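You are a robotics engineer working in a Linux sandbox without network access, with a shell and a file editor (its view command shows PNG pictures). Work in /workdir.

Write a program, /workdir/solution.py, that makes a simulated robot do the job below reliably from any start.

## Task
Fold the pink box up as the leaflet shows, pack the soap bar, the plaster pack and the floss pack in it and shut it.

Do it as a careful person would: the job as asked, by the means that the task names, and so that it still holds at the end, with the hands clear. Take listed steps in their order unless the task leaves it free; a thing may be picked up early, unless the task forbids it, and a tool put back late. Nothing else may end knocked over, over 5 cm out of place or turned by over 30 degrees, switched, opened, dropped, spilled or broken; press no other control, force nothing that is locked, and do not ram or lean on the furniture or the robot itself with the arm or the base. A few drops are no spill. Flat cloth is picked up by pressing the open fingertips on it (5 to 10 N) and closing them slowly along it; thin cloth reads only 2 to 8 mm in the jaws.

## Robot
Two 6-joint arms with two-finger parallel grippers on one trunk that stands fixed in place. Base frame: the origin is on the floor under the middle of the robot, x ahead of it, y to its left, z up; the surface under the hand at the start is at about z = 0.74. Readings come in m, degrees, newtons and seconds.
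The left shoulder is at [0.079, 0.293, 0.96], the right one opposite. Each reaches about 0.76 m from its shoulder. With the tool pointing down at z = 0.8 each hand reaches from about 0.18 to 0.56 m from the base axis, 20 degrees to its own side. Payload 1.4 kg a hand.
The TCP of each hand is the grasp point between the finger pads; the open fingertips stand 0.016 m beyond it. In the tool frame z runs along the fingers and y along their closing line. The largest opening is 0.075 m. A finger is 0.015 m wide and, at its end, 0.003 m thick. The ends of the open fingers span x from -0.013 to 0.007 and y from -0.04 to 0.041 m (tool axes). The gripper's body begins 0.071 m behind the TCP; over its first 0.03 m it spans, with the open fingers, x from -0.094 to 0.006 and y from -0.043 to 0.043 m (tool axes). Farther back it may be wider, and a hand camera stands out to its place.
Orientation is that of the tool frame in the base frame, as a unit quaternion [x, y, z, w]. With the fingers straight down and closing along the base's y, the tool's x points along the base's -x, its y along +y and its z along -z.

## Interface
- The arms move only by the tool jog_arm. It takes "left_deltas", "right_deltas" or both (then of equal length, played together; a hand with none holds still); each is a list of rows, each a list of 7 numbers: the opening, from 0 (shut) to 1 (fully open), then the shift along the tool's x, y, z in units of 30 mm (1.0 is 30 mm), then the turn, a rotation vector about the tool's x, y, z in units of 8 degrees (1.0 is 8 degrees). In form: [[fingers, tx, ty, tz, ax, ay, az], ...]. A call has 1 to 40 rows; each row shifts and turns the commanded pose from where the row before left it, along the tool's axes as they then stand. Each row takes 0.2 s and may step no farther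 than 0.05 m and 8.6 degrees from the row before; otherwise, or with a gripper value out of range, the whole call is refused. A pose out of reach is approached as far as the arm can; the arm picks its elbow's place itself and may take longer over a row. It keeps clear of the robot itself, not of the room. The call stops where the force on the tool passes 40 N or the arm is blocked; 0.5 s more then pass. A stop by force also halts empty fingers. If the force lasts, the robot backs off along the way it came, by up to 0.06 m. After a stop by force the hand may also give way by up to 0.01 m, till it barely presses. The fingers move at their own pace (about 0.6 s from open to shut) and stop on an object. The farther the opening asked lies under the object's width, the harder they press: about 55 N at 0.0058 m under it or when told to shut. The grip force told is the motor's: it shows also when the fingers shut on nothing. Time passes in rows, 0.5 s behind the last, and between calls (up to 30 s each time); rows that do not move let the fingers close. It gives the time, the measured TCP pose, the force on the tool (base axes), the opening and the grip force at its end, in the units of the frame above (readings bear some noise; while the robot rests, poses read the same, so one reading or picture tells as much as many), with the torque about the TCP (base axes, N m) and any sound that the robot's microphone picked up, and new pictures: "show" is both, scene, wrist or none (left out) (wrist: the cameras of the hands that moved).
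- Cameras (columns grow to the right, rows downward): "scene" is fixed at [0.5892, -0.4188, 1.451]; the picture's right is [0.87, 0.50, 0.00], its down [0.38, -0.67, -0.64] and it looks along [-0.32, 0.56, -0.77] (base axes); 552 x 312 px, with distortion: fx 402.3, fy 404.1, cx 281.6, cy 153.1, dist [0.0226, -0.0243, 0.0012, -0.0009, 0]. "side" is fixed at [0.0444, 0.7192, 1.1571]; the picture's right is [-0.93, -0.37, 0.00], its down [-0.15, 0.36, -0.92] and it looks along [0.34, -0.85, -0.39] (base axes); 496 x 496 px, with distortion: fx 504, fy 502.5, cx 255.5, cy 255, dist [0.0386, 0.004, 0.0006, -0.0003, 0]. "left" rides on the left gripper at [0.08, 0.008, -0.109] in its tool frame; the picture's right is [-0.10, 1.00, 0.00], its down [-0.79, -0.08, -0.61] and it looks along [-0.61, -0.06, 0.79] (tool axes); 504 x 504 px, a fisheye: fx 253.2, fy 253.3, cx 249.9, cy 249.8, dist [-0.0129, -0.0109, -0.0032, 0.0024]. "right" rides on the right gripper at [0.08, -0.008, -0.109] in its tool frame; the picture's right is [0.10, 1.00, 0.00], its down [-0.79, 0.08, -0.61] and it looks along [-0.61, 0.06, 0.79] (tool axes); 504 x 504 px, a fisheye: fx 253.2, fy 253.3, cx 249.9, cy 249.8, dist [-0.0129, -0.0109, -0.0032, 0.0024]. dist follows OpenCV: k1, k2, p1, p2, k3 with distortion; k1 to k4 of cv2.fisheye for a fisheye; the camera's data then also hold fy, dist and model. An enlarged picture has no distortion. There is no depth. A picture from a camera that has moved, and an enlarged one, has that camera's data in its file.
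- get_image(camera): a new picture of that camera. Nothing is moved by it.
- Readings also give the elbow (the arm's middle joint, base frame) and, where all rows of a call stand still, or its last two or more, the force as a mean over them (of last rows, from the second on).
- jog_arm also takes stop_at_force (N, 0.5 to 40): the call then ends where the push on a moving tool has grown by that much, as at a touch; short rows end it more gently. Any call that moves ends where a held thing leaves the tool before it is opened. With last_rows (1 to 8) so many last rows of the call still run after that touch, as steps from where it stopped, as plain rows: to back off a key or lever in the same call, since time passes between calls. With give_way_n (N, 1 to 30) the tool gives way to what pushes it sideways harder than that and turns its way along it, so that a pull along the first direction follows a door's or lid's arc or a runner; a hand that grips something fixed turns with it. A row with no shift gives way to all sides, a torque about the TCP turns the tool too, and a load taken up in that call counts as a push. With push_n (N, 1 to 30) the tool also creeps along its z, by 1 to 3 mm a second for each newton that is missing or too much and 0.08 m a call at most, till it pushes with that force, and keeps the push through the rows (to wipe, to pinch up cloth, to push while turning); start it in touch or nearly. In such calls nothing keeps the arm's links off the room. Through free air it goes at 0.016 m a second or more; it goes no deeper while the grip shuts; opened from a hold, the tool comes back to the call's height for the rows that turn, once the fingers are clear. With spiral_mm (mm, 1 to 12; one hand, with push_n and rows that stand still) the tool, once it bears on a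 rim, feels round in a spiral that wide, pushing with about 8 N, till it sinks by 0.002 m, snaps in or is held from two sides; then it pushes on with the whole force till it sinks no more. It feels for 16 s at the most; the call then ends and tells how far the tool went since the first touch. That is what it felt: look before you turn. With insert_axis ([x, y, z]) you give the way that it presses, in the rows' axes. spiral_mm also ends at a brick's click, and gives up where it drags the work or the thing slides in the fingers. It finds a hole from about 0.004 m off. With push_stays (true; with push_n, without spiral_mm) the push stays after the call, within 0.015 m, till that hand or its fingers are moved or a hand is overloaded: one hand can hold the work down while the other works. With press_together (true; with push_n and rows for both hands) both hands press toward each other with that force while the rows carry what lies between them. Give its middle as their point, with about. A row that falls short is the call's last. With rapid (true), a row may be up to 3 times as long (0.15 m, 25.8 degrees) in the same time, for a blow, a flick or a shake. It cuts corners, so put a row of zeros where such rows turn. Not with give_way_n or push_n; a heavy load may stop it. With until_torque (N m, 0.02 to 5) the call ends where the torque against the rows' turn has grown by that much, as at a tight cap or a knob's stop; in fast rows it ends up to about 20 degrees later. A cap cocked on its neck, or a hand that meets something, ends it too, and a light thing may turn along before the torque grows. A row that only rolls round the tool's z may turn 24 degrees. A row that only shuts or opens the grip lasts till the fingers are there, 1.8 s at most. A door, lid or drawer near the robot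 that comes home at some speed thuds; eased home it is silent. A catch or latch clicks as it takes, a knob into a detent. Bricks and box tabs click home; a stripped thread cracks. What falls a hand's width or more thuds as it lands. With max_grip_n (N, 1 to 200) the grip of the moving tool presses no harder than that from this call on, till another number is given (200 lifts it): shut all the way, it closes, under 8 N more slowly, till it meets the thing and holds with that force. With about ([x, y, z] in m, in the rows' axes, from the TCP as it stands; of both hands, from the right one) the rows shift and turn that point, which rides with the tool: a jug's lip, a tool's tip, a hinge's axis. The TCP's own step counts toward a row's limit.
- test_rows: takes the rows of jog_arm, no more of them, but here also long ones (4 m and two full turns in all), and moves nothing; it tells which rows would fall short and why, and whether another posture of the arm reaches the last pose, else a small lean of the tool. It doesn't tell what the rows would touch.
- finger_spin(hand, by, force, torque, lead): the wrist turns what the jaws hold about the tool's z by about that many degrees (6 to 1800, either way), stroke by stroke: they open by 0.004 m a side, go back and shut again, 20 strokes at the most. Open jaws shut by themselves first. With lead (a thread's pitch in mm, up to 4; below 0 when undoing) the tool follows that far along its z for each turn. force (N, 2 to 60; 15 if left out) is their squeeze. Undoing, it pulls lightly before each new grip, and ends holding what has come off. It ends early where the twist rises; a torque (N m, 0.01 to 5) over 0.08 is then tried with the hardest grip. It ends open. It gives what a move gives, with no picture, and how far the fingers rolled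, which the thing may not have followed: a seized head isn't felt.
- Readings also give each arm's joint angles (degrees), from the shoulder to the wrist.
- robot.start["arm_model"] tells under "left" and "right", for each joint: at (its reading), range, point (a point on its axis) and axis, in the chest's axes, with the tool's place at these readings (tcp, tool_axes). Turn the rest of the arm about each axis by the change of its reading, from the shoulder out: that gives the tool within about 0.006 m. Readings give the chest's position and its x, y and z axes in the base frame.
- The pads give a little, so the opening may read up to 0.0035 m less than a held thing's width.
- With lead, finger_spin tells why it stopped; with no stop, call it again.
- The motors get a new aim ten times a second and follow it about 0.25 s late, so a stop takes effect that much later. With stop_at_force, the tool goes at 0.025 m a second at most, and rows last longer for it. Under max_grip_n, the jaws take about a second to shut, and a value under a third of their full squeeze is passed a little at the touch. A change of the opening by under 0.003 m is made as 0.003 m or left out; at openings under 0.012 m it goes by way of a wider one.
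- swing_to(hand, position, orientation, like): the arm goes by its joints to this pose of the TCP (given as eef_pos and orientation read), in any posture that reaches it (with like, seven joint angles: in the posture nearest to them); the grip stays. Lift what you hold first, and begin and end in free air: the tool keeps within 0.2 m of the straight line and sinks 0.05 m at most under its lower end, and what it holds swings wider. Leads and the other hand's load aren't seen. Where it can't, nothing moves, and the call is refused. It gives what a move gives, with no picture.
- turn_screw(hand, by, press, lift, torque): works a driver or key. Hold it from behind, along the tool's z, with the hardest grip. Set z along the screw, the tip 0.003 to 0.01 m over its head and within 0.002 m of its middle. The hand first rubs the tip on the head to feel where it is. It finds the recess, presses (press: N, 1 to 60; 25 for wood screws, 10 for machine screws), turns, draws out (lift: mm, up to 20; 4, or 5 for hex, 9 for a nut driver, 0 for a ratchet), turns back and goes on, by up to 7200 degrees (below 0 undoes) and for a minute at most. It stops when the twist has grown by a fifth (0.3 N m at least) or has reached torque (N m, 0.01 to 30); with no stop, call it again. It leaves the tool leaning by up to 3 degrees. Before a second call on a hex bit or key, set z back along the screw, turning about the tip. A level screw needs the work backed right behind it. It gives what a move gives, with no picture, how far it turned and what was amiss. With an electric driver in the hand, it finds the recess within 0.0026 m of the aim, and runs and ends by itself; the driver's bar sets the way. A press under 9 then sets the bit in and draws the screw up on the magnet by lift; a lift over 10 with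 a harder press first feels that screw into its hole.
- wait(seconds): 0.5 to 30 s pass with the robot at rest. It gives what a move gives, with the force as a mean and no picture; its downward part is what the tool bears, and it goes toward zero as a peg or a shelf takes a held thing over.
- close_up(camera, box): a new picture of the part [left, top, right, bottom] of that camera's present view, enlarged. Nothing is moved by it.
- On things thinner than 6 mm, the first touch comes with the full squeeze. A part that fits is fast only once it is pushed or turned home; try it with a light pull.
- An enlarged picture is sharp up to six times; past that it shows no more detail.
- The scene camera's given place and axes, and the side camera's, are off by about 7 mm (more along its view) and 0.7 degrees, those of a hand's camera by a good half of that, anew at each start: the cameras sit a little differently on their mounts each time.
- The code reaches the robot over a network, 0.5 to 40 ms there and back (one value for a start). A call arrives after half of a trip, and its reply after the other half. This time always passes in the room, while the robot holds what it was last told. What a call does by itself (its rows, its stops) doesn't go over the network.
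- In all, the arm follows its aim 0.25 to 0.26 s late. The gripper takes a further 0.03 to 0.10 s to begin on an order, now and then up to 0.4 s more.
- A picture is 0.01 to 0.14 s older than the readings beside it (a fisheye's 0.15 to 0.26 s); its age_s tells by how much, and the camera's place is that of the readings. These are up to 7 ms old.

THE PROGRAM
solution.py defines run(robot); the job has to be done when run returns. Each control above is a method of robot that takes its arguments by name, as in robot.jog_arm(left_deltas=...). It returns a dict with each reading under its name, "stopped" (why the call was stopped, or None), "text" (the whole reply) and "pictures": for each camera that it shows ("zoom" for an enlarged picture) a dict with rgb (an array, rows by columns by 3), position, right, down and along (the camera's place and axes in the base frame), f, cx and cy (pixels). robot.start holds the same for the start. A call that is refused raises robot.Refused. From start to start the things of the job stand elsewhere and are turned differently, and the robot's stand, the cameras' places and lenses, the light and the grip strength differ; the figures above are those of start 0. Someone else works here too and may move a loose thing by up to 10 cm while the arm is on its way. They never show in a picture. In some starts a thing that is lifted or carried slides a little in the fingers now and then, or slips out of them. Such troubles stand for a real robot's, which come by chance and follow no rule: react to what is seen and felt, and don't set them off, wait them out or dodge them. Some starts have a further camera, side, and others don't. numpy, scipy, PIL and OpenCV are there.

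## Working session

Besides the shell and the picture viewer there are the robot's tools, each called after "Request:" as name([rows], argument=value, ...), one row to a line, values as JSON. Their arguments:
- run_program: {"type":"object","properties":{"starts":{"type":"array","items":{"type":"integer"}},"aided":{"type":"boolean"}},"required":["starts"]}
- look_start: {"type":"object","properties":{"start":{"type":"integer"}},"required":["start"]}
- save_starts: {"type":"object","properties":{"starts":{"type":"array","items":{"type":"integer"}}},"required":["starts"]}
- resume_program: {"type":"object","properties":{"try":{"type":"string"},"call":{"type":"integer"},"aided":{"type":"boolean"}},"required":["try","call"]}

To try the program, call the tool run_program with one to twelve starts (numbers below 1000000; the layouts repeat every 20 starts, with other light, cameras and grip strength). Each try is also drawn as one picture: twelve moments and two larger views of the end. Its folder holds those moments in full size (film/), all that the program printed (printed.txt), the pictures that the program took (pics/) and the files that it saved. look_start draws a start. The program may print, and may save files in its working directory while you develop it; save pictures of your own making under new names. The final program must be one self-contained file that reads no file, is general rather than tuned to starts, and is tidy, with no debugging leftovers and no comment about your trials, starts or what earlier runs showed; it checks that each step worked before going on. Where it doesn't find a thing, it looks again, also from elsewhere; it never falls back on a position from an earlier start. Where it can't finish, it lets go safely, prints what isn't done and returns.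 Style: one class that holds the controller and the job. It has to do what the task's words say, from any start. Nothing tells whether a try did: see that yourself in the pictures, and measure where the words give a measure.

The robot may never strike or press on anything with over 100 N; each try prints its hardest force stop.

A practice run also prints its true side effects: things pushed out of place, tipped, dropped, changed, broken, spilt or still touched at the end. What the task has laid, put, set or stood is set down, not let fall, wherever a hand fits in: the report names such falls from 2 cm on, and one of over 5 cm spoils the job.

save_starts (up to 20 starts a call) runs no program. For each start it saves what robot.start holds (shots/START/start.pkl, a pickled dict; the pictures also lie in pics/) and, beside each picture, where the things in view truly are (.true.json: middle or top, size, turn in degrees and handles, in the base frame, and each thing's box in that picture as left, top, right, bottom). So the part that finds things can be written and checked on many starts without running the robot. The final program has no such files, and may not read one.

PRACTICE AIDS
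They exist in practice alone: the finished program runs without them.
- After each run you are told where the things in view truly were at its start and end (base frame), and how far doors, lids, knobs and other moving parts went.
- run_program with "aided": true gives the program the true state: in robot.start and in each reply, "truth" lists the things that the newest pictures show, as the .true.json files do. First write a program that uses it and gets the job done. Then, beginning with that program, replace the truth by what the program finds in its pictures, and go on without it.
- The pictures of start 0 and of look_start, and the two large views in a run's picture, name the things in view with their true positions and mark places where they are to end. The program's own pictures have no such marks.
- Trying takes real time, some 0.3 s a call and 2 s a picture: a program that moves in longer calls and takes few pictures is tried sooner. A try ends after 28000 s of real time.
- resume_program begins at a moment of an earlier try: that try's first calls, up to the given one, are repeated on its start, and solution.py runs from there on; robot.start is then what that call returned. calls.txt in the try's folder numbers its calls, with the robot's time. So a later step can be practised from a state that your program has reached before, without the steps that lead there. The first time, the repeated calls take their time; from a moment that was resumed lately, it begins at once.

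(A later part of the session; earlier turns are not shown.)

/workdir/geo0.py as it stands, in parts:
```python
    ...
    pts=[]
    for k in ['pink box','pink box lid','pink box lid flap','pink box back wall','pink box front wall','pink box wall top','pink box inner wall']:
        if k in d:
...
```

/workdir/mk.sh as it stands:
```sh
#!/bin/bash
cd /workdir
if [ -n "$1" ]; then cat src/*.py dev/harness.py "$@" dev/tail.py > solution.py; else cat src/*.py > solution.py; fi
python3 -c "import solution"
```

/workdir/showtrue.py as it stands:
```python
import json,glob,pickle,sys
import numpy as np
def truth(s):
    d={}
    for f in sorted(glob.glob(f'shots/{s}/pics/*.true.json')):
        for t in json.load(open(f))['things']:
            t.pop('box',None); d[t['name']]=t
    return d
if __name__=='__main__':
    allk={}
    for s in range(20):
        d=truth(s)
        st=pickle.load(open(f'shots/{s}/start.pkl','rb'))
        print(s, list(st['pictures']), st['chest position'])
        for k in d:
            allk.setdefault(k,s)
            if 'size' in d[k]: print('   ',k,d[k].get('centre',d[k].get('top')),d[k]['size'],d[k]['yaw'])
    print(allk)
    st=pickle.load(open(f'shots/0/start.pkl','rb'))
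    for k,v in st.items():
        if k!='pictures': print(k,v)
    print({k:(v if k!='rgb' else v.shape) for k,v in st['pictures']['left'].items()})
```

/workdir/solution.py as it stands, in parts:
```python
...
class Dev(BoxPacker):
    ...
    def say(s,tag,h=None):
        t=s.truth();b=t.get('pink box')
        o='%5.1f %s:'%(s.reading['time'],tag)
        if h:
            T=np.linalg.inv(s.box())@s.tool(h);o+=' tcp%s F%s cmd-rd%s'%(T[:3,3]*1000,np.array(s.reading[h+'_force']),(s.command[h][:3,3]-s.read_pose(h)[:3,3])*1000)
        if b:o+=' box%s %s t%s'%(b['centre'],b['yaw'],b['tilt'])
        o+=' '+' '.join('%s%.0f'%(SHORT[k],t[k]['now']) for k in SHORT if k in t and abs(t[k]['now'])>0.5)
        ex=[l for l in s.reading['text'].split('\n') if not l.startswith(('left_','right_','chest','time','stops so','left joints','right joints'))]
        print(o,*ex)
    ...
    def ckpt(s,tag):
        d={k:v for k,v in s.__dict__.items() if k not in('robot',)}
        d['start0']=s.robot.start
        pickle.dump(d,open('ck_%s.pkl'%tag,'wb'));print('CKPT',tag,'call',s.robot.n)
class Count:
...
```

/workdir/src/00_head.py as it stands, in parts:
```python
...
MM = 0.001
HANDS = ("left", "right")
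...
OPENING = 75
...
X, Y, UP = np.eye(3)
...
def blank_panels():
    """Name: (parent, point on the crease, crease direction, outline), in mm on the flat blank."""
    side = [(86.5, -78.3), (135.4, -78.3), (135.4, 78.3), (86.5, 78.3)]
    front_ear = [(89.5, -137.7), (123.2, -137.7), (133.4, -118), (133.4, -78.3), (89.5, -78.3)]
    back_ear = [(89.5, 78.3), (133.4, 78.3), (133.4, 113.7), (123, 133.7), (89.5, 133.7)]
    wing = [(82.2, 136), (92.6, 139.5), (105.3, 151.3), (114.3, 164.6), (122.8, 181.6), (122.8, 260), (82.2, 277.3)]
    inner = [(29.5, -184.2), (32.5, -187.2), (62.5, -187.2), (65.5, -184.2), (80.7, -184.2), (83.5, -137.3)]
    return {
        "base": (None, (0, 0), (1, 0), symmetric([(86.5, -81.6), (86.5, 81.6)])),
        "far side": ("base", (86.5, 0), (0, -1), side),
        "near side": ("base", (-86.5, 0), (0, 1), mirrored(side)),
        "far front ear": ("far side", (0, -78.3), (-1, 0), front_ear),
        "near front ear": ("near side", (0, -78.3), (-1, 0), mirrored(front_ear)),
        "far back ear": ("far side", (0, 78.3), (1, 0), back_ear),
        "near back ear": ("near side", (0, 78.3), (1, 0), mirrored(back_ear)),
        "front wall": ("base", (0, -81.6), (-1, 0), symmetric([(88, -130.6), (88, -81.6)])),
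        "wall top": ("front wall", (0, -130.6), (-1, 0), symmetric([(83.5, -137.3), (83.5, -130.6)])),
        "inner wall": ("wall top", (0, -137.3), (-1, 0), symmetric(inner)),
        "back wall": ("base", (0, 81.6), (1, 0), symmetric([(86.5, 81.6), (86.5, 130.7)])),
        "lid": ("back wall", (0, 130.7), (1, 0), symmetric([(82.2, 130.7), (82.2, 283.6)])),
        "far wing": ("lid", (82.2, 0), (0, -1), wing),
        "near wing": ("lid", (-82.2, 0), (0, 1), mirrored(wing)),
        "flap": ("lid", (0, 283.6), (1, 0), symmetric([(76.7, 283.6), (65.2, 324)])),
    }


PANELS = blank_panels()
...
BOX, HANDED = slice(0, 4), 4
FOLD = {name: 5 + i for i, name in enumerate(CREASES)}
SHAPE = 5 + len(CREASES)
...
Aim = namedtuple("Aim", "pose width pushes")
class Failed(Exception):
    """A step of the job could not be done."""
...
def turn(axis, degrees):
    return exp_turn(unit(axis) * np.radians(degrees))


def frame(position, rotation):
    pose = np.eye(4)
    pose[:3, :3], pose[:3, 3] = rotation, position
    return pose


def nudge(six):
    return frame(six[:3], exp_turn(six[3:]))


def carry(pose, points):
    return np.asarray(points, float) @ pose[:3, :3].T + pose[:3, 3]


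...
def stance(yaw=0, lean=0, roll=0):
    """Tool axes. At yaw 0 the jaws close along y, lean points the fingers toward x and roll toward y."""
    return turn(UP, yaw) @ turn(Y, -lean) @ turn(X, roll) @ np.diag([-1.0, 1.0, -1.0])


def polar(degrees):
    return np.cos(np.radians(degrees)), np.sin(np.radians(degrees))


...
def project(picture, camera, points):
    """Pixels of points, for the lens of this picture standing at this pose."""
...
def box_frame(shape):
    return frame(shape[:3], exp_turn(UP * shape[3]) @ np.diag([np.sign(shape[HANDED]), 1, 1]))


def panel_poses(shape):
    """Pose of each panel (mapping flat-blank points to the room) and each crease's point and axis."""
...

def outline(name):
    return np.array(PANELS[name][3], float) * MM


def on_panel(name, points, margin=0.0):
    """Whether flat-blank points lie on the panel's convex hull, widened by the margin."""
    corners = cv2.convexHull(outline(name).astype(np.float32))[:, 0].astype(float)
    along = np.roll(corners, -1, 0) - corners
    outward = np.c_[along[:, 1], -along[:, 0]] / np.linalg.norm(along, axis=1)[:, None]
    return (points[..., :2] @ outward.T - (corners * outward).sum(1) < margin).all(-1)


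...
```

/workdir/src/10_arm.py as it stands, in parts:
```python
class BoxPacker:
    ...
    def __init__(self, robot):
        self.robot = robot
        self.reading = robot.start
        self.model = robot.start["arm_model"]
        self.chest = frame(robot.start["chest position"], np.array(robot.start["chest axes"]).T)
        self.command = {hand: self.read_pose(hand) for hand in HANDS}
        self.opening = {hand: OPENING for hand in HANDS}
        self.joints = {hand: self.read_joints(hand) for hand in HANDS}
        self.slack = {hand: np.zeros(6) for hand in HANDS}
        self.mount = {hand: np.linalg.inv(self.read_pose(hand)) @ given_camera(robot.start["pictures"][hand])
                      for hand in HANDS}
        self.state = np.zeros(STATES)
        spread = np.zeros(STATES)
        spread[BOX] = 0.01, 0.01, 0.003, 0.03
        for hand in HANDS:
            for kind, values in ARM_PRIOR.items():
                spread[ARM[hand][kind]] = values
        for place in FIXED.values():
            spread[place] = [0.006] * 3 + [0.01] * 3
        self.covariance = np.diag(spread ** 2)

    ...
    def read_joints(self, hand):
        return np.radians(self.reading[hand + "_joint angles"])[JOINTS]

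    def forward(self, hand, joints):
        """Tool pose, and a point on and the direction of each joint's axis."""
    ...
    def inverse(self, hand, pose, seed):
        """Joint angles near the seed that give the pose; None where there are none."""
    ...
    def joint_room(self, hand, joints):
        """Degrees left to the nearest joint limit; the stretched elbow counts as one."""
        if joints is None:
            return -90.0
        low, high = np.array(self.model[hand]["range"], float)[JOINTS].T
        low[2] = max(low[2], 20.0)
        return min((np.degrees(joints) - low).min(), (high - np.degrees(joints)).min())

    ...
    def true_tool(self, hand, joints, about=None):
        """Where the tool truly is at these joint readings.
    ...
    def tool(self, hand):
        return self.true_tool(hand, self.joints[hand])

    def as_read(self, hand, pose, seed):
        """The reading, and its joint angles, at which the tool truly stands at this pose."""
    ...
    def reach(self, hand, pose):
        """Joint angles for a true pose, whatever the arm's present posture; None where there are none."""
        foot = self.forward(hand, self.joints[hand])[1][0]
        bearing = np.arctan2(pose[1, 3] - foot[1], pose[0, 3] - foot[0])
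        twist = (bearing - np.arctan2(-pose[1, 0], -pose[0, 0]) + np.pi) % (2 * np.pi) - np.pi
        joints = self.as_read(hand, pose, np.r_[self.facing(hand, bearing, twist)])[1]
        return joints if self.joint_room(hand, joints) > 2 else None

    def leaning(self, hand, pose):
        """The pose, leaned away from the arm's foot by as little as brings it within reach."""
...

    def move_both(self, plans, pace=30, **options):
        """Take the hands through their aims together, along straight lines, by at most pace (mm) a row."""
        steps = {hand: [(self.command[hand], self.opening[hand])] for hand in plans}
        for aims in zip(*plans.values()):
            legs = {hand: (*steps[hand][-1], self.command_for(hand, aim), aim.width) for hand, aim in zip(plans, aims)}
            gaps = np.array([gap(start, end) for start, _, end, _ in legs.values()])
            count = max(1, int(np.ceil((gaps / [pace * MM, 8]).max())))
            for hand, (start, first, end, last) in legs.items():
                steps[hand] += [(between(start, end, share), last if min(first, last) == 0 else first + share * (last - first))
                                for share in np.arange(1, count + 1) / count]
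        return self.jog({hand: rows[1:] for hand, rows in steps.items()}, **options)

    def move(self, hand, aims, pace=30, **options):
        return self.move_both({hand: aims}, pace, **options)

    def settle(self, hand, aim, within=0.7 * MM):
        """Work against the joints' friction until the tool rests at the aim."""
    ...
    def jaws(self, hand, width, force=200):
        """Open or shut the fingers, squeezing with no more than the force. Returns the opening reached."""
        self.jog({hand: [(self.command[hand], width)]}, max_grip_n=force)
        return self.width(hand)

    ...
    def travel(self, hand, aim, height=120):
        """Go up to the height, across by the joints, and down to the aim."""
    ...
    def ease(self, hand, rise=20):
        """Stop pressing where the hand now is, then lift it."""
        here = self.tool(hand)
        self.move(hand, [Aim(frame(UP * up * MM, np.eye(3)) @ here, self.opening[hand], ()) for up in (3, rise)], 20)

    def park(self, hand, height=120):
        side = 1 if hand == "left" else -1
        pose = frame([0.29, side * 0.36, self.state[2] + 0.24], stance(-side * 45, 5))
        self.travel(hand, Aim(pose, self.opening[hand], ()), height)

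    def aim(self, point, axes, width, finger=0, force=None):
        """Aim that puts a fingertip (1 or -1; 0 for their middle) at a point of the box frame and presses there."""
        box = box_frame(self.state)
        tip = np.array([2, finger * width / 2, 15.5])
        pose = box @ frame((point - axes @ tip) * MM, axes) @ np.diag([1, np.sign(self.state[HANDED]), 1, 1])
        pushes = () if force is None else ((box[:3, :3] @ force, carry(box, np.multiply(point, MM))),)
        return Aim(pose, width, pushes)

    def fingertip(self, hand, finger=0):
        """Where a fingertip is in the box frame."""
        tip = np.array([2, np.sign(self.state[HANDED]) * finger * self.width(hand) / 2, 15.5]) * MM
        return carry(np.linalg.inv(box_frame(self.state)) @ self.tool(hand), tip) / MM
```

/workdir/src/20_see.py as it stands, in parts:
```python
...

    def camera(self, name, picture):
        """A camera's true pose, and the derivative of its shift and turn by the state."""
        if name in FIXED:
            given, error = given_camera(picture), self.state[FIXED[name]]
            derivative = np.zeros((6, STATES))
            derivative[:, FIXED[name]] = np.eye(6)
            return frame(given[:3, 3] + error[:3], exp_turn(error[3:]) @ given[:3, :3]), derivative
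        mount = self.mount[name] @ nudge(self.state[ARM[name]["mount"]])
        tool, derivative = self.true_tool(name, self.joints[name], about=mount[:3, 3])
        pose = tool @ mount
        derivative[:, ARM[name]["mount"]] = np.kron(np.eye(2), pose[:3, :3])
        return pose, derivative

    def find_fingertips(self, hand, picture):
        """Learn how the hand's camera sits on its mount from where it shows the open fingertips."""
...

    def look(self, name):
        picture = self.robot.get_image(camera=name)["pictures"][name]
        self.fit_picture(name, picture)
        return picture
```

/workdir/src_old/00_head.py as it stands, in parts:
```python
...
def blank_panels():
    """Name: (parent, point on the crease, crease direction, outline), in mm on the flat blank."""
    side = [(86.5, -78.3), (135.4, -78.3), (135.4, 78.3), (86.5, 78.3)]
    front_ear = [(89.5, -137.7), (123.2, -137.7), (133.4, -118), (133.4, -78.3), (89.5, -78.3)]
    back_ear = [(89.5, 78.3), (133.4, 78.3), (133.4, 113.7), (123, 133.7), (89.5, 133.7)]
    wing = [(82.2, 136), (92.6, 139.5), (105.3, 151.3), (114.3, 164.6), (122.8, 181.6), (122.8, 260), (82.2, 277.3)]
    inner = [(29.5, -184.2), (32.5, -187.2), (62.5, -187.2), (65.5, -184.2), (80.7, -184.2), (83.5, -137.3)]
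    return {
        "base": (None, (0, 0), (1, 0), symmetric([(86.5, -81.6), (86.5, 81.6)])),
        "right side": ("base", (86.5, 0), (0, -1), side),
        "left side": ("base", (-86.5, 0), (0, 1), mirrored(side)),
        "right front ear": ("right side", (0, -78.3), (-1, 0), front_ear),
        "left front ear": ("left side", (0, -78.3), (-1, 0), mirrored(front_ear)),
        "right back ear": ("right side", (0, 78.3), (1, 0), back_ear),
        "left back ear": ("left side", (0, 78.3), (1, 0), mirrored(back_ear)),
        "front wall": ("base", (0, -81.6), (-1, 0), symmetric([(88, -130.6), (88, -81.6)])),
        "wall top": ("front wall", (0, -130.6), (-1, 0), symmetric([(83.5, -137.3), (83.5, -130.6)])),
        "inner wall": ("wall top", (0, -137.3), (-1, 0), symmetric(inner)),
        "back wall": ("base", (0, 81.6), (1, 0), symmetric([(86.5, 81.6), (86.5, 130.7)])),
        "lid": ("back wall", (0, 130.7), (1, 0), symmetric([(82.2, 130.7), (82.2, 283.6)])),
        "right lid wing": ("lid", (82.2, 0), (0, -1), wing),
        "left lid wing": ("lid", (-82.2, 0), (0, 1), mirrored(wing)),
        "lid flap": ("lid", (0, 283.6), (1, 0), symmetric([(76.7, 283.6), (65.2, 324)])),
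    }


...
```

View /workdir/start0/pics/000_scene.png

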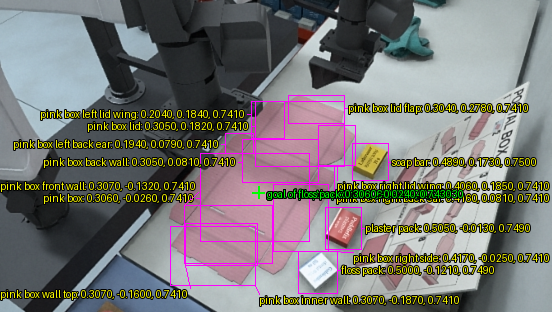

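```bash
cd /workdir; python3 - <<'E'
import re
p='src/10_arm.py';s=open(p).read()
s=s.replace('''        joints = self.as_read(hand, pose, np.r_[self.facing(hand, bearing, twist)])[1]
''','''        side = 1 if hand == "right" else -1
        joints = self.as_read(hand, pose, [side * bearing, 0.6, 1.6, 0.6, 1.6, side * twist])[1]
''')
s=s.replace('''    def aim(self, point, axes, width, finger=0, force=None):
        """Aim that puts a fingertip (1 or -1; 0 for their middle) at a point of the box frame and presses there."""
        box = box_frame(self.state)
        tip = np.array([2, finger * width / 2, 15.5])
        pose = box @ frame((point - axes @ tip) * MM, axes) @ np.diag([1, np.sign(self.state[HANDED]), 1, 1])
        pushes = () if force is None else ((box[:3, :3] @ force, carry(box, np.multiply(point, MM))),)
        return Aim(pose, width, pushes)
''','''    def aim(self, point, axes, width=0, finger=0, force=None, other_force=None):
        """Aim that puts a fingertip (1 or -1; 0 for their middle) at a point of the box frame.

        That fingertip presses with the force, and the opposite one with the other force.
        """
        box, point = box_frame(self.state), np.array(point, float)
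        tip = np.array([2, finger * width / 2, 15.5])
        pose = box @ frame((point - axes @ tip) * MM, axes) @ np.diag([1, np.sign(self.state[HANDED]), 1, 1])
        places = (force, point), (other_force, point - axes[:, 1] * finger * width)
        return Aim(pose, width, [(box[:3, :3] @ push, carry(box, at * MM)) for push, at in places if push is not None])

    def hand_at(self, end):
        """The hand on the side of the box's lid (1) or of its front (-1)."""
        return "left" if end * np.cos(self.state[3]) > 0 else "right"

    def within_reach(self, hand, aims):
        return all(self.reach(hand, aim.pose) is not None for aim in aims)
''')
open(p,'w').write(s)
p='src/00_head.py';s=open(p).read()
s=s.replace('turn(UP, yaw) @ turn(Y, -lean) @ turn(X, roll) @','turn(UP, yaw) @ turn(X, roll) @ turn(Y, -lean) @')
s=s.replace('''def outline(name):''','''def crease_of(name):
    """A point on a panel's crease and the way out from it to the panel's edge, on the flat blank."""
    _, point, direction, _ = PANELS[name]
    return np.array([*point, 0.0]), np.cross(UP, [*direction, 0.0])


def outline(name):''')
open(p,'w').write(s)
p='src/20_see.py';s=open(p).read()
s=s.replace('''    def camera(self, name, picture):''','''    def expect(self, name, degrees, doubt):
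        """Forget what was known of a crease, and take it to stand within doubt of these degrees."""
        place = FOLD[name]
        self.state[place] = np.radians(degrees)
        self.covariance[place], self.covariance[:, place] = 0, 0
        self.covariance[place, place] = np.radians(doubt) ** 2

    def unsettle(self, shift, degrees):
        """Allow for the box having been moved by about that much."""
        self.covariance[BOX, BOX] += np.diag([shift * MM, shift * MM, 0, np.radians(degrees)]) ** 2

    def angle(self, name):
        return np.degrees(self.state[FOLD[name]])

    def camera(self, name, picture):''')
open(p,'w').write(s)
E
cat > src/30_fold.py <<'E'

    # ---------------------------------------------------------------- folding

    def calibrate(self):
        """Show the blank to each hand's camera from the postures in which the hand will work."""
        views = [((20, 30, 105), 40, 15), ((0, 60, 55), 90, 25), ((-50, -20, 55), 90, 20), ((60, 0, 55), 80, 30), ((0, 40, 65), 0, 10)]
        for end in (1, -1):
            self.park(self.hand_at(end))
        for end in (1, -1):
            hand = self.hand_at(end)
            for number, ((x, y, z), yaw, lean) in enumerate(views):
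                aim = self.aim((x, end * y, z), stance(-end * yaw, lean), OPENING)
                self.travel(hand, aim._replace(pose=self.leaning(hand, aim.pose)), 60)
                self.look(hand, fingertips=number < 3)
            self.park(hand)

    def press_on(self, hand, x, y, axes, force=25):
        """Hold the card down on the table with the shut fingers."""
        self.travel(hand, self.aim((x, y, 18), axes))
        self.move(hand, [self.aim((x, y, 3), axes), self.aim((x, y, 3), axes, force=-force * UP)], 10)

    def pinch_lift(self, hand, name, edge, yaw, width=62):
        """Pinch a lying panel's edge against a fingertip pressed on the card, and roll the hand to lift it."""
        outward = crease_of(name)[1]
        outer = round(outward @ turn(UP, yaw) @ Y)
        outside = edge + 4 * outward
        inside = outside - width * outward + 3 * UP
        for lean in range(0, 35, 5):
            if self.within_reach(hand, [self.aim(inside, stance(yaw, lean, outer * roll), width, -outer) for roll in (-3, 34)]):
                break
        level = stance(yaw, lean, -outer * 2.8)
        self.travel(hand, self.aim(outside + 14 * UP, level, width, outer))
        self.look(hand)
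        poised = self.aim(outside + 7 * UP, level, width, outer)
        self.move(hand, [poised])
        self.settle(hand, poised)
        self.move(hand, [self.aim(outside, level, width, outer, -3 * UP), self.aim(inside, level, width, -outer, -22 * UP, -6 * UP)], 6)
        width = self.jaws(hand, 2, 17)
        inside = np.r_[self.fingertip(hand, -outer)[:2], 3]
        rolled = [self.aim(inside, stance(yaw, lean, outer * roll), width, -outer, -26 * UP, 4 * UP) for roll in (10, 18, 26, 34)]
        self.move(hand, [aim._replace(width=2) for aim in rolled], 10)
        self.wait(1)
        self.move(hand, [self.aim(inside, stance(yaw, lean, outer * 34), width, -outer, -8 * UP)._replace(width=2)])
        self.jaws(hand, OPENING)
        self.ease(hand, 40)

    def start_fold(self, hand, name, edge, yaw, enough=12, width=62):
        """Pinch a lying panel up until it stays off the table."""
        for _ in range(5):
            self.pinch_lift(hand, name, edge, yaw, width)
            self.expect(name, self.angle(name) + 8, 10)
            self.unsettle(3, 1)
            self.travel(hand, self.aim(edge + 45 * UP, stance(yaw, 25), OPENING, round(crease_of(name)[1] @ turn(UP, yaw) @ Y)), 50)
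            self.look(hand)
            if self.angle(name) > enough:
                return
        raise Failed(f"the {name} does not come off the table")

    def overfold(self, hand, name, edge, yaw, top=140, lean=28):
        """Push a started panel over past upright with the pad of the outer finger, so that its crease sets."""
        point, outward = crease_of(name)
        length = (edge - point) @ outward
        hinge = edge - length * outward
        outer, axes = round(outward @ turn(UP, yaw) @ Y), stance(yaw, lean)

        def pad(angle, clear=0.0, push=0.0):
            c, s = polar(angle)
            if angle <= 90:
                out, height = 1.5 + length * c, max(length * s - 10, 3)
            else:
                out, height = (length - 10) * c + 1.5 * s, 1.5 + (length - 10) * s - 1.5 * c
            preload = np.clip((70 - angle) / 30, 0, 1)
            force = push * (c * UP - s * outward - preload * (c * outward + s * UP))
            return self.aim(hinge + (out + clear) * outward + height * UP, axes, OPENING, outer, force)

        self.travel(hand, pad(self.angle(name), 9))
        self.look(hand)
        self.move(hand, [pad(angle, 0, 4) for angle in np.r_[np.arange(self.angle(name), top - 5, 15), top]], 6)
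        self.wait(4)
        self.move(hand, [pad(angle) for angle in np.linspace(top, 85, 4)] + [pad(85, 18)], 8)
        self.expect(name, 0.65 * (min(top, 132) - 10), 8)

    def raise_side(self, side):
        """Fold the far (1) or the near (-1) side up."""
        name = "far side" if side > 0 else "near side"
        end = -1 if self.hand_at(-1) == ("left" if self.state[1] > 0.0 else "right") else 1
        pusher, holder = self.hand_at(end), self.hand_at(-end)
        edge = np.array([side * 135.4, end * 55, 0])
        self.start_fold(pusher, name, edge, -end * 90)
        self.press_on(holder, side * 15, -end * 52, stance(end * 90, 33))
        self.overfold(pusher, name, edge, -end * 90)
        self.ease(holder)
        self.unsettle(2, 1)
        self.look(pusher)
        self.park(holder)
        if self.angle(name) < 65:
            raise Failed(f"the {name} does not stay up")
E
python3 - <<'E'
p='/workdir/src/20_see.py';s=open(p).read()
s=s.replace('''    def look(self, name):
        picture = self.robot.get_image(camera=name)["pictures"][name]
''','''    def look(self, name, fingertips=False):
        picture = self.robot.get_image(camera=name)["pictures"][name]
        if fingertips:
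            self.find_fingertips(name, picture)
''')
open(p,'w').write(s)
E
cat > dev/harness.py <<'E'

import pickle, time, inspect
np.set_printoptions(precision=1, suppress=True, linewidth=190)
SHORT={'far side':'FS','near side':'NS','far front ear':'ff','near front ear':'nf','far back ear':'fb','near back ear':'nb','front wall':'FW','wall top':'WT','inner wall':'IW','back wall':'BW','lid':'LID','far wing':'fw','near wing':'nw','flap':'FL'}
def truth_name(k,handed):
    f,n=('right','left') if handed>0 else ('left','right')
    return k.replace('far',f).replace('near ',n+' ').replace('wing','lid wing').replace('flap','lid flap')
class Dev(BoxPacker):
    verbose=1;cheat=False
    def truth(s,r=None):
        d=s.__dict__.setdefault('known',{})
        d.update({t['name'].replace('pink box ',''):t for t in (r or s.reading).get('truth',[])});return d
    def true_shape(s):
        t=s.truth();b=t.get('pink box');sh=s.state[:SHAPE].copy()
        if b is None or s.mock:return sh
        sh[:2]=b['centre'][:2];sh[3]=np.radians(b['yaw'])
        for k in SHORT:
            n=truth_name(k,sh[HANDED])
            if n in t:sh[FOLD[k]]=np.radians(t[n]['now'])
        return sh
    @property
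    def mock(s): return type(s.robot.r).__name__=='Mock'
    def say(s,tag,*hands):
        if s.mock:return
        t=s.truth();b=t.get('pink box');o='%5.1f #%d %s:'%(s.reading['time'],s.robot.n,tag)
        for h in hands:o+=' %s%s w%.1f F%s'%(h[0].upper(),s.fingertip(h),s.width(h),np.round(s.reading[h+'_force']).astype(int))
        if b:
            sh=s.true_shape();o+=' box(%.0f %.0f %.1f t%.0f)'%(sh[0]*1000,sh[1]*1000,b['yaw'],b['tilt'])
            o+=' '+' '.join('%s%.0f'%(SHORT[k],np.degrees(sh[FOLD[k]])) for k in SHORT if abs(sh[FOLD[k]])>0.015)
        ex=[l for l in s.reading['text'].split('\n') if not l.startswith(('left_','right_','chest','time','stops so','left joints','right joints','truth'))]
        print(o,*[e[:200] for e in ex])
    def box_from_truth(s):
        t=s.truth(s.robot.start)['pink box'];s.state[:5]=t['centre'][0],t['centre'][1],0.74,np.radians(t['yaw']),np.sign(np.cos(np.radians(t['yaw'])))
    def caller(s):
        own={n for n in dir(Dev) if n in Dev.__dict__}|{'move','move_both','jog','travel','settle','ease'}
        for f in inspect.stack(0)[2:]:
            if f.function not in own and not f.function.startswith('<'):return f.function
    def jog(s,steps,**k):
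        if s.mock:s.robot.r.tag=s.caller()
        r=super().jog(steps,**k)
        if s.verbose>1 or not r or 'sound' in s.reading['text']:s.say(s.caller(),*steps)
        return r
    def look(s,name,*a,**k):
        if s.mock:return
        s.before={k:(v.copy() if hasattr(v,'copy') else v) for k,v in s.__dict__.items() if k in('state','covariance','joints','slack')}
        t0=s.tool(name) if name in HANDS else None
        p=super().look(name,*a,**k)
        sh=s.true_shape();d=s.state[:SHAPE]-sh;d[3]=(d[3]+np.pi)%(2*np.pi)-np.pi
        pickle.dump(dict(s.before,name=name,picture=p,true=sh,after=s.state.copy(),reading={k:v for k,v in s.reading.items() if k not in('pictures','text')},model=s.model,chest=s.chest,mount=s.mount),open('look_%03d.pkl'%s.robot.n,'wb'))
        if s.verbose:print('   look #%d %s %s: err%s %.1f'%(s.robot.n,name,s.caller(),d[:3]*1000,np.degrees(d[3])),*['%s%+.0f'%(SHORT[k],np.degrees(d[FOLD[k]])) for k in SHORT if abs(d[FOLD[k]])>0.025],'' if t0 is None else 'hand%s'%((s.tool(name)-t0)[:3,3]*1000))
        if s.cheat:
            for k in SHORT:s.state[FOLD[k]]=sh[FOLD[k]]
        return p
    def zoom(s,cam,P,w):
        if s.mock:return
        P=carry(box_frame(s.state),np.array(P)*MM);p=s.robot.start['pictures'][cam]
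        c=s.camera(cam,p)[0];u=project(p,c,P);k=p['f']*w*MM/((P-c[:3,3])@c[:3,2])/2;H,W=p['rgb'].shape[:2];ky=k*H/W
        return s.robot.close_up(camera=cam,box=[int(max(0,u[0]-k)),int(max(0,u[1]-ky)),int(min(W,u[0]+k)),int(min(H,u[1]+ky))])
    def ckpt(s,tag):
        if s.mock:return
        s.say('CKPT '+tag)
        d={k:v for k,v in s.__dict__.items() if k not in('robot',)};d['start0']=s.robot.start;d['n']=s.robot.n
        pickle.dump(d,open('ck_%s.pkl'%tag,'wb'))
class Count:
    def __init__(s,r,n=0): s.r=r;s.n=n;s.start=r.start;s.Refused=r.Refused
    def __getattr__(s,k):
        def f(**kw):
            s.n+=1;return getattr(s.r,k)(**kw)
        return f
def fresh(robot,cls=None):
    s=(cls or Dev)(Count(robot))
    if s.mock:robot.bind(s)
    return s
def resume(robot,path,cls=None):
    d=pickle.load(open('/workdir/runs/%s/ck_%s.pkl'%tuple(path.split(':')),'rb'));s=object.__new__(cls or Dev);st=d.pop('start0');n=d.pop('n');s.__dict__.update(d);s.robot=Count(robot,n);s.robot.start=st
    if s.mock:robot.r=dict(s.reading);robot.bind(s)
    return s
E
cat > dev/tail.py <<'E'


_run=run
def run(robot):
    try: _run(robot)
    except Failed as e: print('FAILED',e)
    finally:
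        if type(robot).__name__!='Mock': print(' '*2600)
E
cat > mock.py <<'E'
import pickle,sys,json,glob,numpy as np
from scipy.spatial.transform import Rotation as Rot
from scipy.spatial import ConvexHull
from showtrue import truth
def prism(levels): return np.array([(x,y,z) for z,xs,ys in levels for x in xs for y in ys],float)
def parts(w,sg=1):
    h=w/2;P={}
    for s in(-1,1):
        def lv(z,x0,t,i=0): return (z,(x0,7),(s*(h+i),s*(h+t)))
        P['tip%d'%s]=prism([lv(16,-3,2.5),lv(-18,-33,8)]);P['mid%d'%s]=prism([lv(-18,-33,8),lv(-42,-62,19)]);P['root%d'%s]=prism([lv(-42,-62,19),lv(-54,-94,24),lv(-68,-94,24)])
    P['body']=prism([(z,(-94,6),(-43,43)) for z in(-62,-86)])
    P['motor']=np.array([(-44+31*np.cos(a),31*np.sin(a),z) for a in np.arange(8)*np.pi/4+np.pi/8 for z in(-86,-190)])
    P['stalk']=prism([(z,(-15,80),(sg*8-5,sg*8+5)) for z in(-114,-125)])
    P['cam']=prism([(z,(73,104),(sg*8-13,sg*8+13)) for z in(-103,-135)])
    return P
_c={}
def solid(P):
    H=ConvexHull(P);E={tuple(sorted((s[i],s[(i+1)%3]))) for s in H.simplices for i in range(3)}
    pts=np.concatenate([np.linspace(P[a],P[b],max(2,int(np.linalg.norm(P[a]-P[b])/8))) for a,b in E])
    return pts,np.unique(H.equations.round(4),axis=0)
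def hand(w,sg):
    k=(round(w),sg)
    if k not in _c:_c[k]={n:solid(P) for n,P in parts(round(w),sg).items()}
    return _c[k]
def sd(eq,p): return (p@eq[:,:3].T+eq[:,3]).max(1).min()
class Mock:
    class Refused(Exception): pass
    def __init__(s,n,check=True):
        s.start=pickle.load(open(f'/workdir/shots/{n}/start.pkl','rb'));s.T=truth(n);s.start['truth']=list(s.T.values());s.r=dict(s.start);s.t=0;s.tag='';s.check=check;s.worst={};s.trace=[]
    def bind(s,job): s.job=job;s.P={h:job.command[h] for h in('left','right')};s.q={h:job.read_joints(h) for h in s.P};s.w={h:job.opening[h] for h in s.P}
    def note(s,k,d,lim):
        k=(s.tag,k[0]),k[1]
        if d<lim and d<s.worst.get(k[0],(99,))[0]:s.worst[k[0]]=(d,k[1],s.t)
    def collide(s,moved):
        import solution as S
        G={}
        for h in s.P:
            T=s.job.true_tool(h,s.q[h]).copy();T[:3,3]*=1000;_,pt,ax=s.job.forward(h,s.q[h]);pt=pt*1000
            balls=[(pt[4]+28*ax[4],42),(pt[3],45)]+[(p,35) for p in np.linspace(pt[2],pt[3],7)]
            G[h]=(T,np.linalg.inv(T),hand(s.w[h],1 if h=='left' else -1),balls)
        W={h:{n:S.carry(G[h][0],v[0]) for n,v in G[h][2].items()} for h in G}
        for a,b in(('left','right'),('right','left')):
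            allp=S.carry(G[a][1],np.concatenate(list(W[b].values())))
            for n,(p,eq) in G[a][2].items():
                s.note(('hands',a+n),sd(eq,allp),12)
                for c,r in G[b][3]:s.note(('hands',a+n+'-arm'),np.linalg.norm(W[a][n]-c,axis=1).min()-r,12)
            for c,r in G[a][3]:
                for c2,r2 in G[b][3]:s.note(('hands','arms'),np.linalg.norm(c-c2)-r-r2,12)
        poses,_=S.panel_poses(s.job.state)
        for h in moved:
            for n,p in W[h].items():
                s.note(('plate',h+n),np.maximum.reduce([p[:,0]-170,np.abs(p[:,1])-450,800-p[:,2],p[:,2]-853]).min(),8)
                if not n.startswith('tip'):s.note(('table',h+n),p[:,2].min()-740,8)
                for k,t in s.T.items():
                    if 'size' in t and not k.startswith('pink box') and 'centre' in t:
                        l=np.abs((p-np.array(t['centre'])*1000)@S.turn(S.UP,t['yaw']))-np.array(t['size'])*500
                        s.note((k,h+n),l.max(1).min(),3)
            for k,T in poses.items():
                if k not in _c:
                    o=S.outline(k);g=np.stack(np.meshgrid(*[np.linspace(o[:,i].min(),o[:,i].max(),14) for i in(0,1)],[0]),-1).reshape(-1,3);_c[k]=g[S.on_panel(k,g,1e-4)]
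                p=S.carry(G[h][1],S.carry(T,_c[k])*1000)
                for n,(_,eq) in G[h][2].items():
                    if not n.startswith('tip'):s.note((k,h+n),sd(eq,p)-1.5,2)
    def report(s):
        for (tag,k),(d,n,t) in s.worst.items():print('  near: t=%.0f %s: %s / %s %.0f'%(t,tag,k,n,d))
    def jog_arm(s,left_deltas=None,right_deltas=None,**k):
        import solution as S
        r=dict(s.r);r['pictures']={};D={h:v for h,v in(('left',left_deltas),('right',right_deltas)) if v}
        for i in range(len(next(iter(D.values())))):
            for h in D:
                w=D[h][i]
                assert np.linalg.norm(w[1:4])*.03<=0.05 and np.linalg.norm(w[4:])*8<=8.6 and 0<=w[0]<=1,w
                s.P[h]=s.P[h]@S.nudge(np.r_[np.array(w[1:4])*.03,np.radians(w[4:])*8]);q=s.job.inverse(h,s.P[h],s.q[h])
                if s.job.joint_room(h,q)<0: print('MOCK: limit',s.tag,h,s.P[h][:3,3]*1000,None if q is None else np.degrees(q))
                if q is not None:s.q[h]=q
                if not(k.get('max_grip_n',200)<200 or s.__dict__.get('hold'+h)):s.w[h]=w[0]*75
                if 'max_grip_n' in k:
                    s.__dict__['hold'+h]=k['max_grip_n']<200
                    s.w[h]=s.w[h]-8 if k['max_grip_n']<200 else w[0]*75
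                r[h+'_width']=s.w[h]/1000
            s.t+=.2
            if s.check:s.collide(D)
        for h in D:r[h+'_eef_pos']=s.P[h][:3,3].tolist();r[h+'_orientation']=Rot.from_matrix(s.P[h][:3,:3]).as_quat().tolist();r[h+'_joint angles']=np.insert(np.degrees(s.q[h]),2,0).tolist()
        s.t+=.5;r['time']=s.t;r['stopped']=None;s.r=r;return r
    def wait(s,seconds): s.t+=seconds;return s.r
    def get_image(s,camera):
        p=dict(s.start['pictures'][camera]);p['rgb']=p['rgb']*0+100;return {'pictures':{camera:p},'text':'','stopped':None}
    def close_up(s,camera,box): return {'pictures':{'zoom':s.get_image(camera)['pictures'][camera]}}
def job(n,cls='Dev'):
    import solution as S
    return S.fresh(Mock(n),getattr(S,cls))
if __name__=='__main__':
    import solution as S
    S.COMPLIANCE=S.COMPLIANCE*0
    for a in sys.argv[1:]:
        if a=='-':continue
        m=Mock(int(a),'-' not in sys.argv);print('start',a);S.run(m);m.report();print('  mock time %.0f'%m.t)
E
cat > dev/a1.py <<'E'
def run(robot):
    s=fresh(robot);s.box_from_truth();s.cheat=True
    s.calibrate();s.ckpt('cal');s.verbose=2
    s.raise_side(1 if s.state[0]<.36 else -1);s.ckpt('side1')
E
./mk.sh dev/a1.py; time python3 mock.py 5; python3 mock.py - $(seq 0 19)
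```

```text
start 5
  near: t=68 overfold: hands / leftroot1 10
  mock time 83
start 0
  mock time 83
start 1
  mock time 84
start 2
  mock time 86
start 3
  mock time 84
start 4
FAILED the right arm cannot reach [ 0.4 -0.1  0.8]
  mock time 46
start 5
  mock time 83
start 6
  mock time 84
start 7
  mock time 84
start 8
  mock time 85
start 9
  mock time 85
start 10
  mock time 87
start 11
  mock time 83
start 12
  mock time 84
start 13
  mock time 84
start 14
  mock time 84
start 15
  mock time 85
start 16
  mock time 83
start 17
  mock time 83
start 18
  mock time 85
start 19
  mock time 83
real	0m4.216s
user	0m4.371s
sys	0m0.048s
```

Request:
run_program(starts=[5,9], aided=true)

```text
start 5: the program ran to its end; ended at 118 s after 61 calls; force stops 0; side effects: none; picture: runs/016_start5/film.png
truly, at the start (base frame, m): pink box middle [0.329, -0.015, 0.741], turned 7.0 degrees; soap bar middle [0.549, 0.208, 0.75], turned 98.0 degrees; pink box inside top [0.329, -0.014, 0.743], turned 7.0 degrees; plaster pack middle [0.529, 0.059, 0.749], turned -75.0 degrees; floss pack middle [0.548, -0.097, 0.749], turned -102.0 degrees; pink box front wall middle [0.342, -0.121, 0.741], turned to -0.0 degrees (shut 90.0, open 0.0); pink box wall top middle [0.345, -0.149, 0.741], turned to -0.0 degrees (shut 90.0, open 0.0); pink box inner wall middle [0.349, -0.176, 0.741], turned to 0.0 degrees (shut 90.0, open 0.0); pink box left front ear middle [0.232, -0.136, 0.741], turned to -0.0 degrees (shut 90.0, open 0.0); pink box left side middle [0.219, -0.029, 0.741], turned to 0.0 degrees (shut 90.0, open 0.0); pink box right front ear middle [0.452, -0.109, 0.741], turned to -0.0 degrees (shut 90.0, open 0.0); pink box right side middle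 [0.439, -0.002, 0.741], turned to 0.0 degrees (shut 90.0, open 0.0); pink box back wall middle [0.316, 0.09, 0.741], turned to -0.0 degrees (shut 90.0, open 0.0); pink box lid middle [0.304, 0.19, 0.741], turned to 0.0 degrees (shut 90.0, open 0.0); pink box left back ear middle [0.206, 0.076, 0.741], turned to 0.0 degrees (shut 90.0, open 0.0); pink box left lid wing middle [0.203, 0.181, 0.741], turned to 0.0 degrees (shut 90.0, open 0.0)
truly, at the end (base frame, m): pink box middle [0.324, -0.013, 0.742], turned 6.0 degrees; soap bar middle [0.549, 0.208, 0.75], turned 98.0 degrees; pink box inside top [0.324, -0.012, 0.743], turned 6.0 degrees; plaster pack middle [0.529, 0.059, 0.749], turned -75.0 degrees; floss pack middle [0.548, -0.097, 0.749], turned -102.0 degrees; pink box right front ear middle [0.429, -0.11, 0.765], turned to 0.0 degrees (shut 90.0, open 0.0); pink box right side middle [0.418, -0.003, 0.765], turned to 71.3 degrees (shut 90.0, open 0.0); pink box front wall middle [0.335, -0.119, 0.742], turned to 0.1 degrees (shut 90.0, open 0.0); pink box wall top middle [0.338, -0.147, 0.742], turned to -0.0 degrees (shut 90.0, open 0.0); pink box inner wall middle [0.341, -0.174, 0.742], turned to -0.0 degrees (shut 90.0, open 0.0); pink box right back ear middle [0.407, 0.102, 0.765], turned to 0.0 degrees (shut 90.0, open 0.0); pink box back wall middle [0.313, 0.092, 0.742], turned to 0.0 degrees (shut 90.0, open 0.0); pink box left front ear middle [0.225, -0.132, 0.742], turned to 0.0 degrees (shut 90.0, open 0.0); pink box left side middle [0.214, -0.025, 0.742], turned to 0.0 degrees (shut 90.0, open 0.0); pink box lid flap middle [0.292, 0.289, 0.741], turned to 0.0 degrees (shut 90.0, open 0.0); pink box left back ear middle [0.203, 0.08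, 0.742], turned to 0.1 degrees (shut 90.0, open 0.0)
truly, parts that move: pink box front wall turns from 90 (shut) to 0 (open) degrees: -0 at the start, -0 to 0.2 on the way, 0.1 at the end; pink box wall top turns from 90 (shut) to 0 (open) degrees: -0 at the start, -0 to -0 on the way, -0 at the end; pink box inner wall turns from 90 (shut) to 0 (open) degrees: 0 at the start, 0 to 0 on the way, -0 at the end; pink box left front ear turns from 90 (shut) to 0 (open) degrees: -0 at the start, -0 to -0 on the way, 0 at the end; pink box left side turns from 90 (shut) to 0 (open) degrees: 0 at the start, 0 to 0 on the way, 0 at the end; pink box right front ear turns from 90 (shut) to 0 (open) degrees: -0 at the start, -0 to -0 on the way, 0 at the end; pink box right side turns from 90 (shut) to 0 (open) degrees: 0 at the start, 0 to 123.9 on the way, 71.3 at the end; pink box back wall turns from 90 (shut) to 0 (open) degrees: -0 at the start, -0 to -0 on the way, 0 at the end

start 9: the program ran to its end; ended at 91 s after 47 calls; force stops 0; side effects: none; picture: runs/016_start9/film.png
truly, at the start (base frame, m): pink box middle [0.413, -0.05, 0.741], turned 0.0 degrees; soap bar middle [0.602, 0.194, 0.75], turned -98.0 degrees; pink box inside top [0.413, -0.048, 0.743], turned 0.0 degrees; plaster pack middle [0.596, 0.064, 0.749], turned -96.0 degrees; floss pack middle [0.607, -0.034, 0.749], turned -93.0 degrees; pink box left lid wing middle [0.312, 0.16, 0.741], turned to 0.0 degrees (shut 90.0, open 0.0); pink box left side middle [0.302, -0.05, 0.741], turned to 0.0 degrees (shut 90.0, open 0.0); pink box lid middle [0.413, 0.157, 0.741], turned to 0.0 degrees (shut 90.0, open 0.0); pink box left front ear middle [0.302,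 -0.158, 0.741], turned to -0.0 degrees (shut 90.0, open 0.0); pink box lid flap middle [0.412, 0.254, 0.741], turned to 0.0 degrees (shut 90.0, open 0.0); pink box front wall middle [0.413, -0.156, 0.741], turned to -0.0 degrees (shut 90.0, open 0.0); pink box back wall middle [0.413, 0.056, 0.741], turned to -0.0 degrees (shut 90.0, open 0.0); pink box left back ear middle [0.302, 0.056, 0.741], turned to 0.0 degrees (shut 90.0, open 0.0); pink box wall top middle [0.413, -0.184, 0.741], turned to -0.0 degrees (shut 90.0, open 0.0); pink box inner wall middle [0.413, -0.212, 0.741], turned to 0.0 degrees (shut 90.0, open 0.0); pink box right lid wing middle [0.513, 0.161, 0.741], turned to 0.0 degrees (shut 90.0, open 0.0)
truly, at the end (base frame, m): pink box middle [0.412, -0.05, 0.742], turned 0.0 degrees; soap bar middle [0.602, 0.194, 0.75], turned -98.0 degrees; pink box inside top [0.412, -0.048, 0.743], turned 0.0 degrees; plaster pack middle [0.596, 0.064, 0.749], turned -96.0 degrees; floss pack middle [0.607, -0.034, 0.749], turned -93.0 degrees; pink box left front ear middle [0.321, -0.157, 0.765], turned to -1.3 degrees (shut 90.0, open 0.0); pink box left side middle [0.321, -0.05, 0.766], turned to 78.7 degrees (shut 90.0, open 0.0); pink box front wall middle [0.412, -0.156, 0.742], turned to 0.1 degrees (shut 90.0, open 0.0); pink box wall top middle [0.413, -0.184, 0.742], turned to -0.0 degrees (shut 90.0, open 0.0); pink box inner wall middle [0.413, -0.211, 0.742], turned to -0.0 degrees (shut 90.0, open 0.0); pink box left back ear middle [0.32, 0.056, 0.765], turned to -1.3 degrees (shut 90.0, open 0.0); pink box back wall middle [0.412, 0.057, 0.742], turned to -0.0 degrees (shut 90.0, open 0.0); pink box right front ear middle [0.524, -0.157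, 0.742], turned to 0.0 degrees (shut 90.0, open 0.0); pink box right side middle [0.523, -0.049, 0.742], turned to 0.0 degrees (shut 90.0, open 0.0); pink box right back ear middle [0.523, 0.056, 0.742], turned to 0.0 degrees (shut 90.0, open 0.0); thread guard middle [0.337, -0.387, 0.762], turned 0.0 degrees
truly, parts that move: pink box left lid wing turns from 90 (shut) to 0 (open) degrees: 0 at the start, 0 to 0 on the way, 0 at the end; pink box left side turns from 90 (shut) to 0 (open) degrees: 0 at the start, 0 to 136.3 on the way, 78.7 at the end; pink box lid turns from 90 (shut) to 0 (open) degrees: 0 at the start, 0 to 0 on the way, 0 at the end; pink box left front ear turns from 90 (shut) to 0 (open) degrees: -0 at the start, -3.6 to -0 on the way, -1.3 at the end; pink box lid flap turns from 90 (shut) to 0 (open) degrees: 0 at the start, 0 to 0 on the way, 0 at the end; pink box front wall turns from 90 (shut) to 0 (open) degrees: -0 at the start, -0 to 0.3 on the way, 0.1 at the end; pink box back wall turns from 90 (shut) to 0 (open) degrees: -0 at the start, -0 to -0 on the way, -0 at the end; pink box left back ear turns from 90 (shut) to 0 (open) degrees: 0 at the start, -3.6 to 0 on the way, -1.3 at the end
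```

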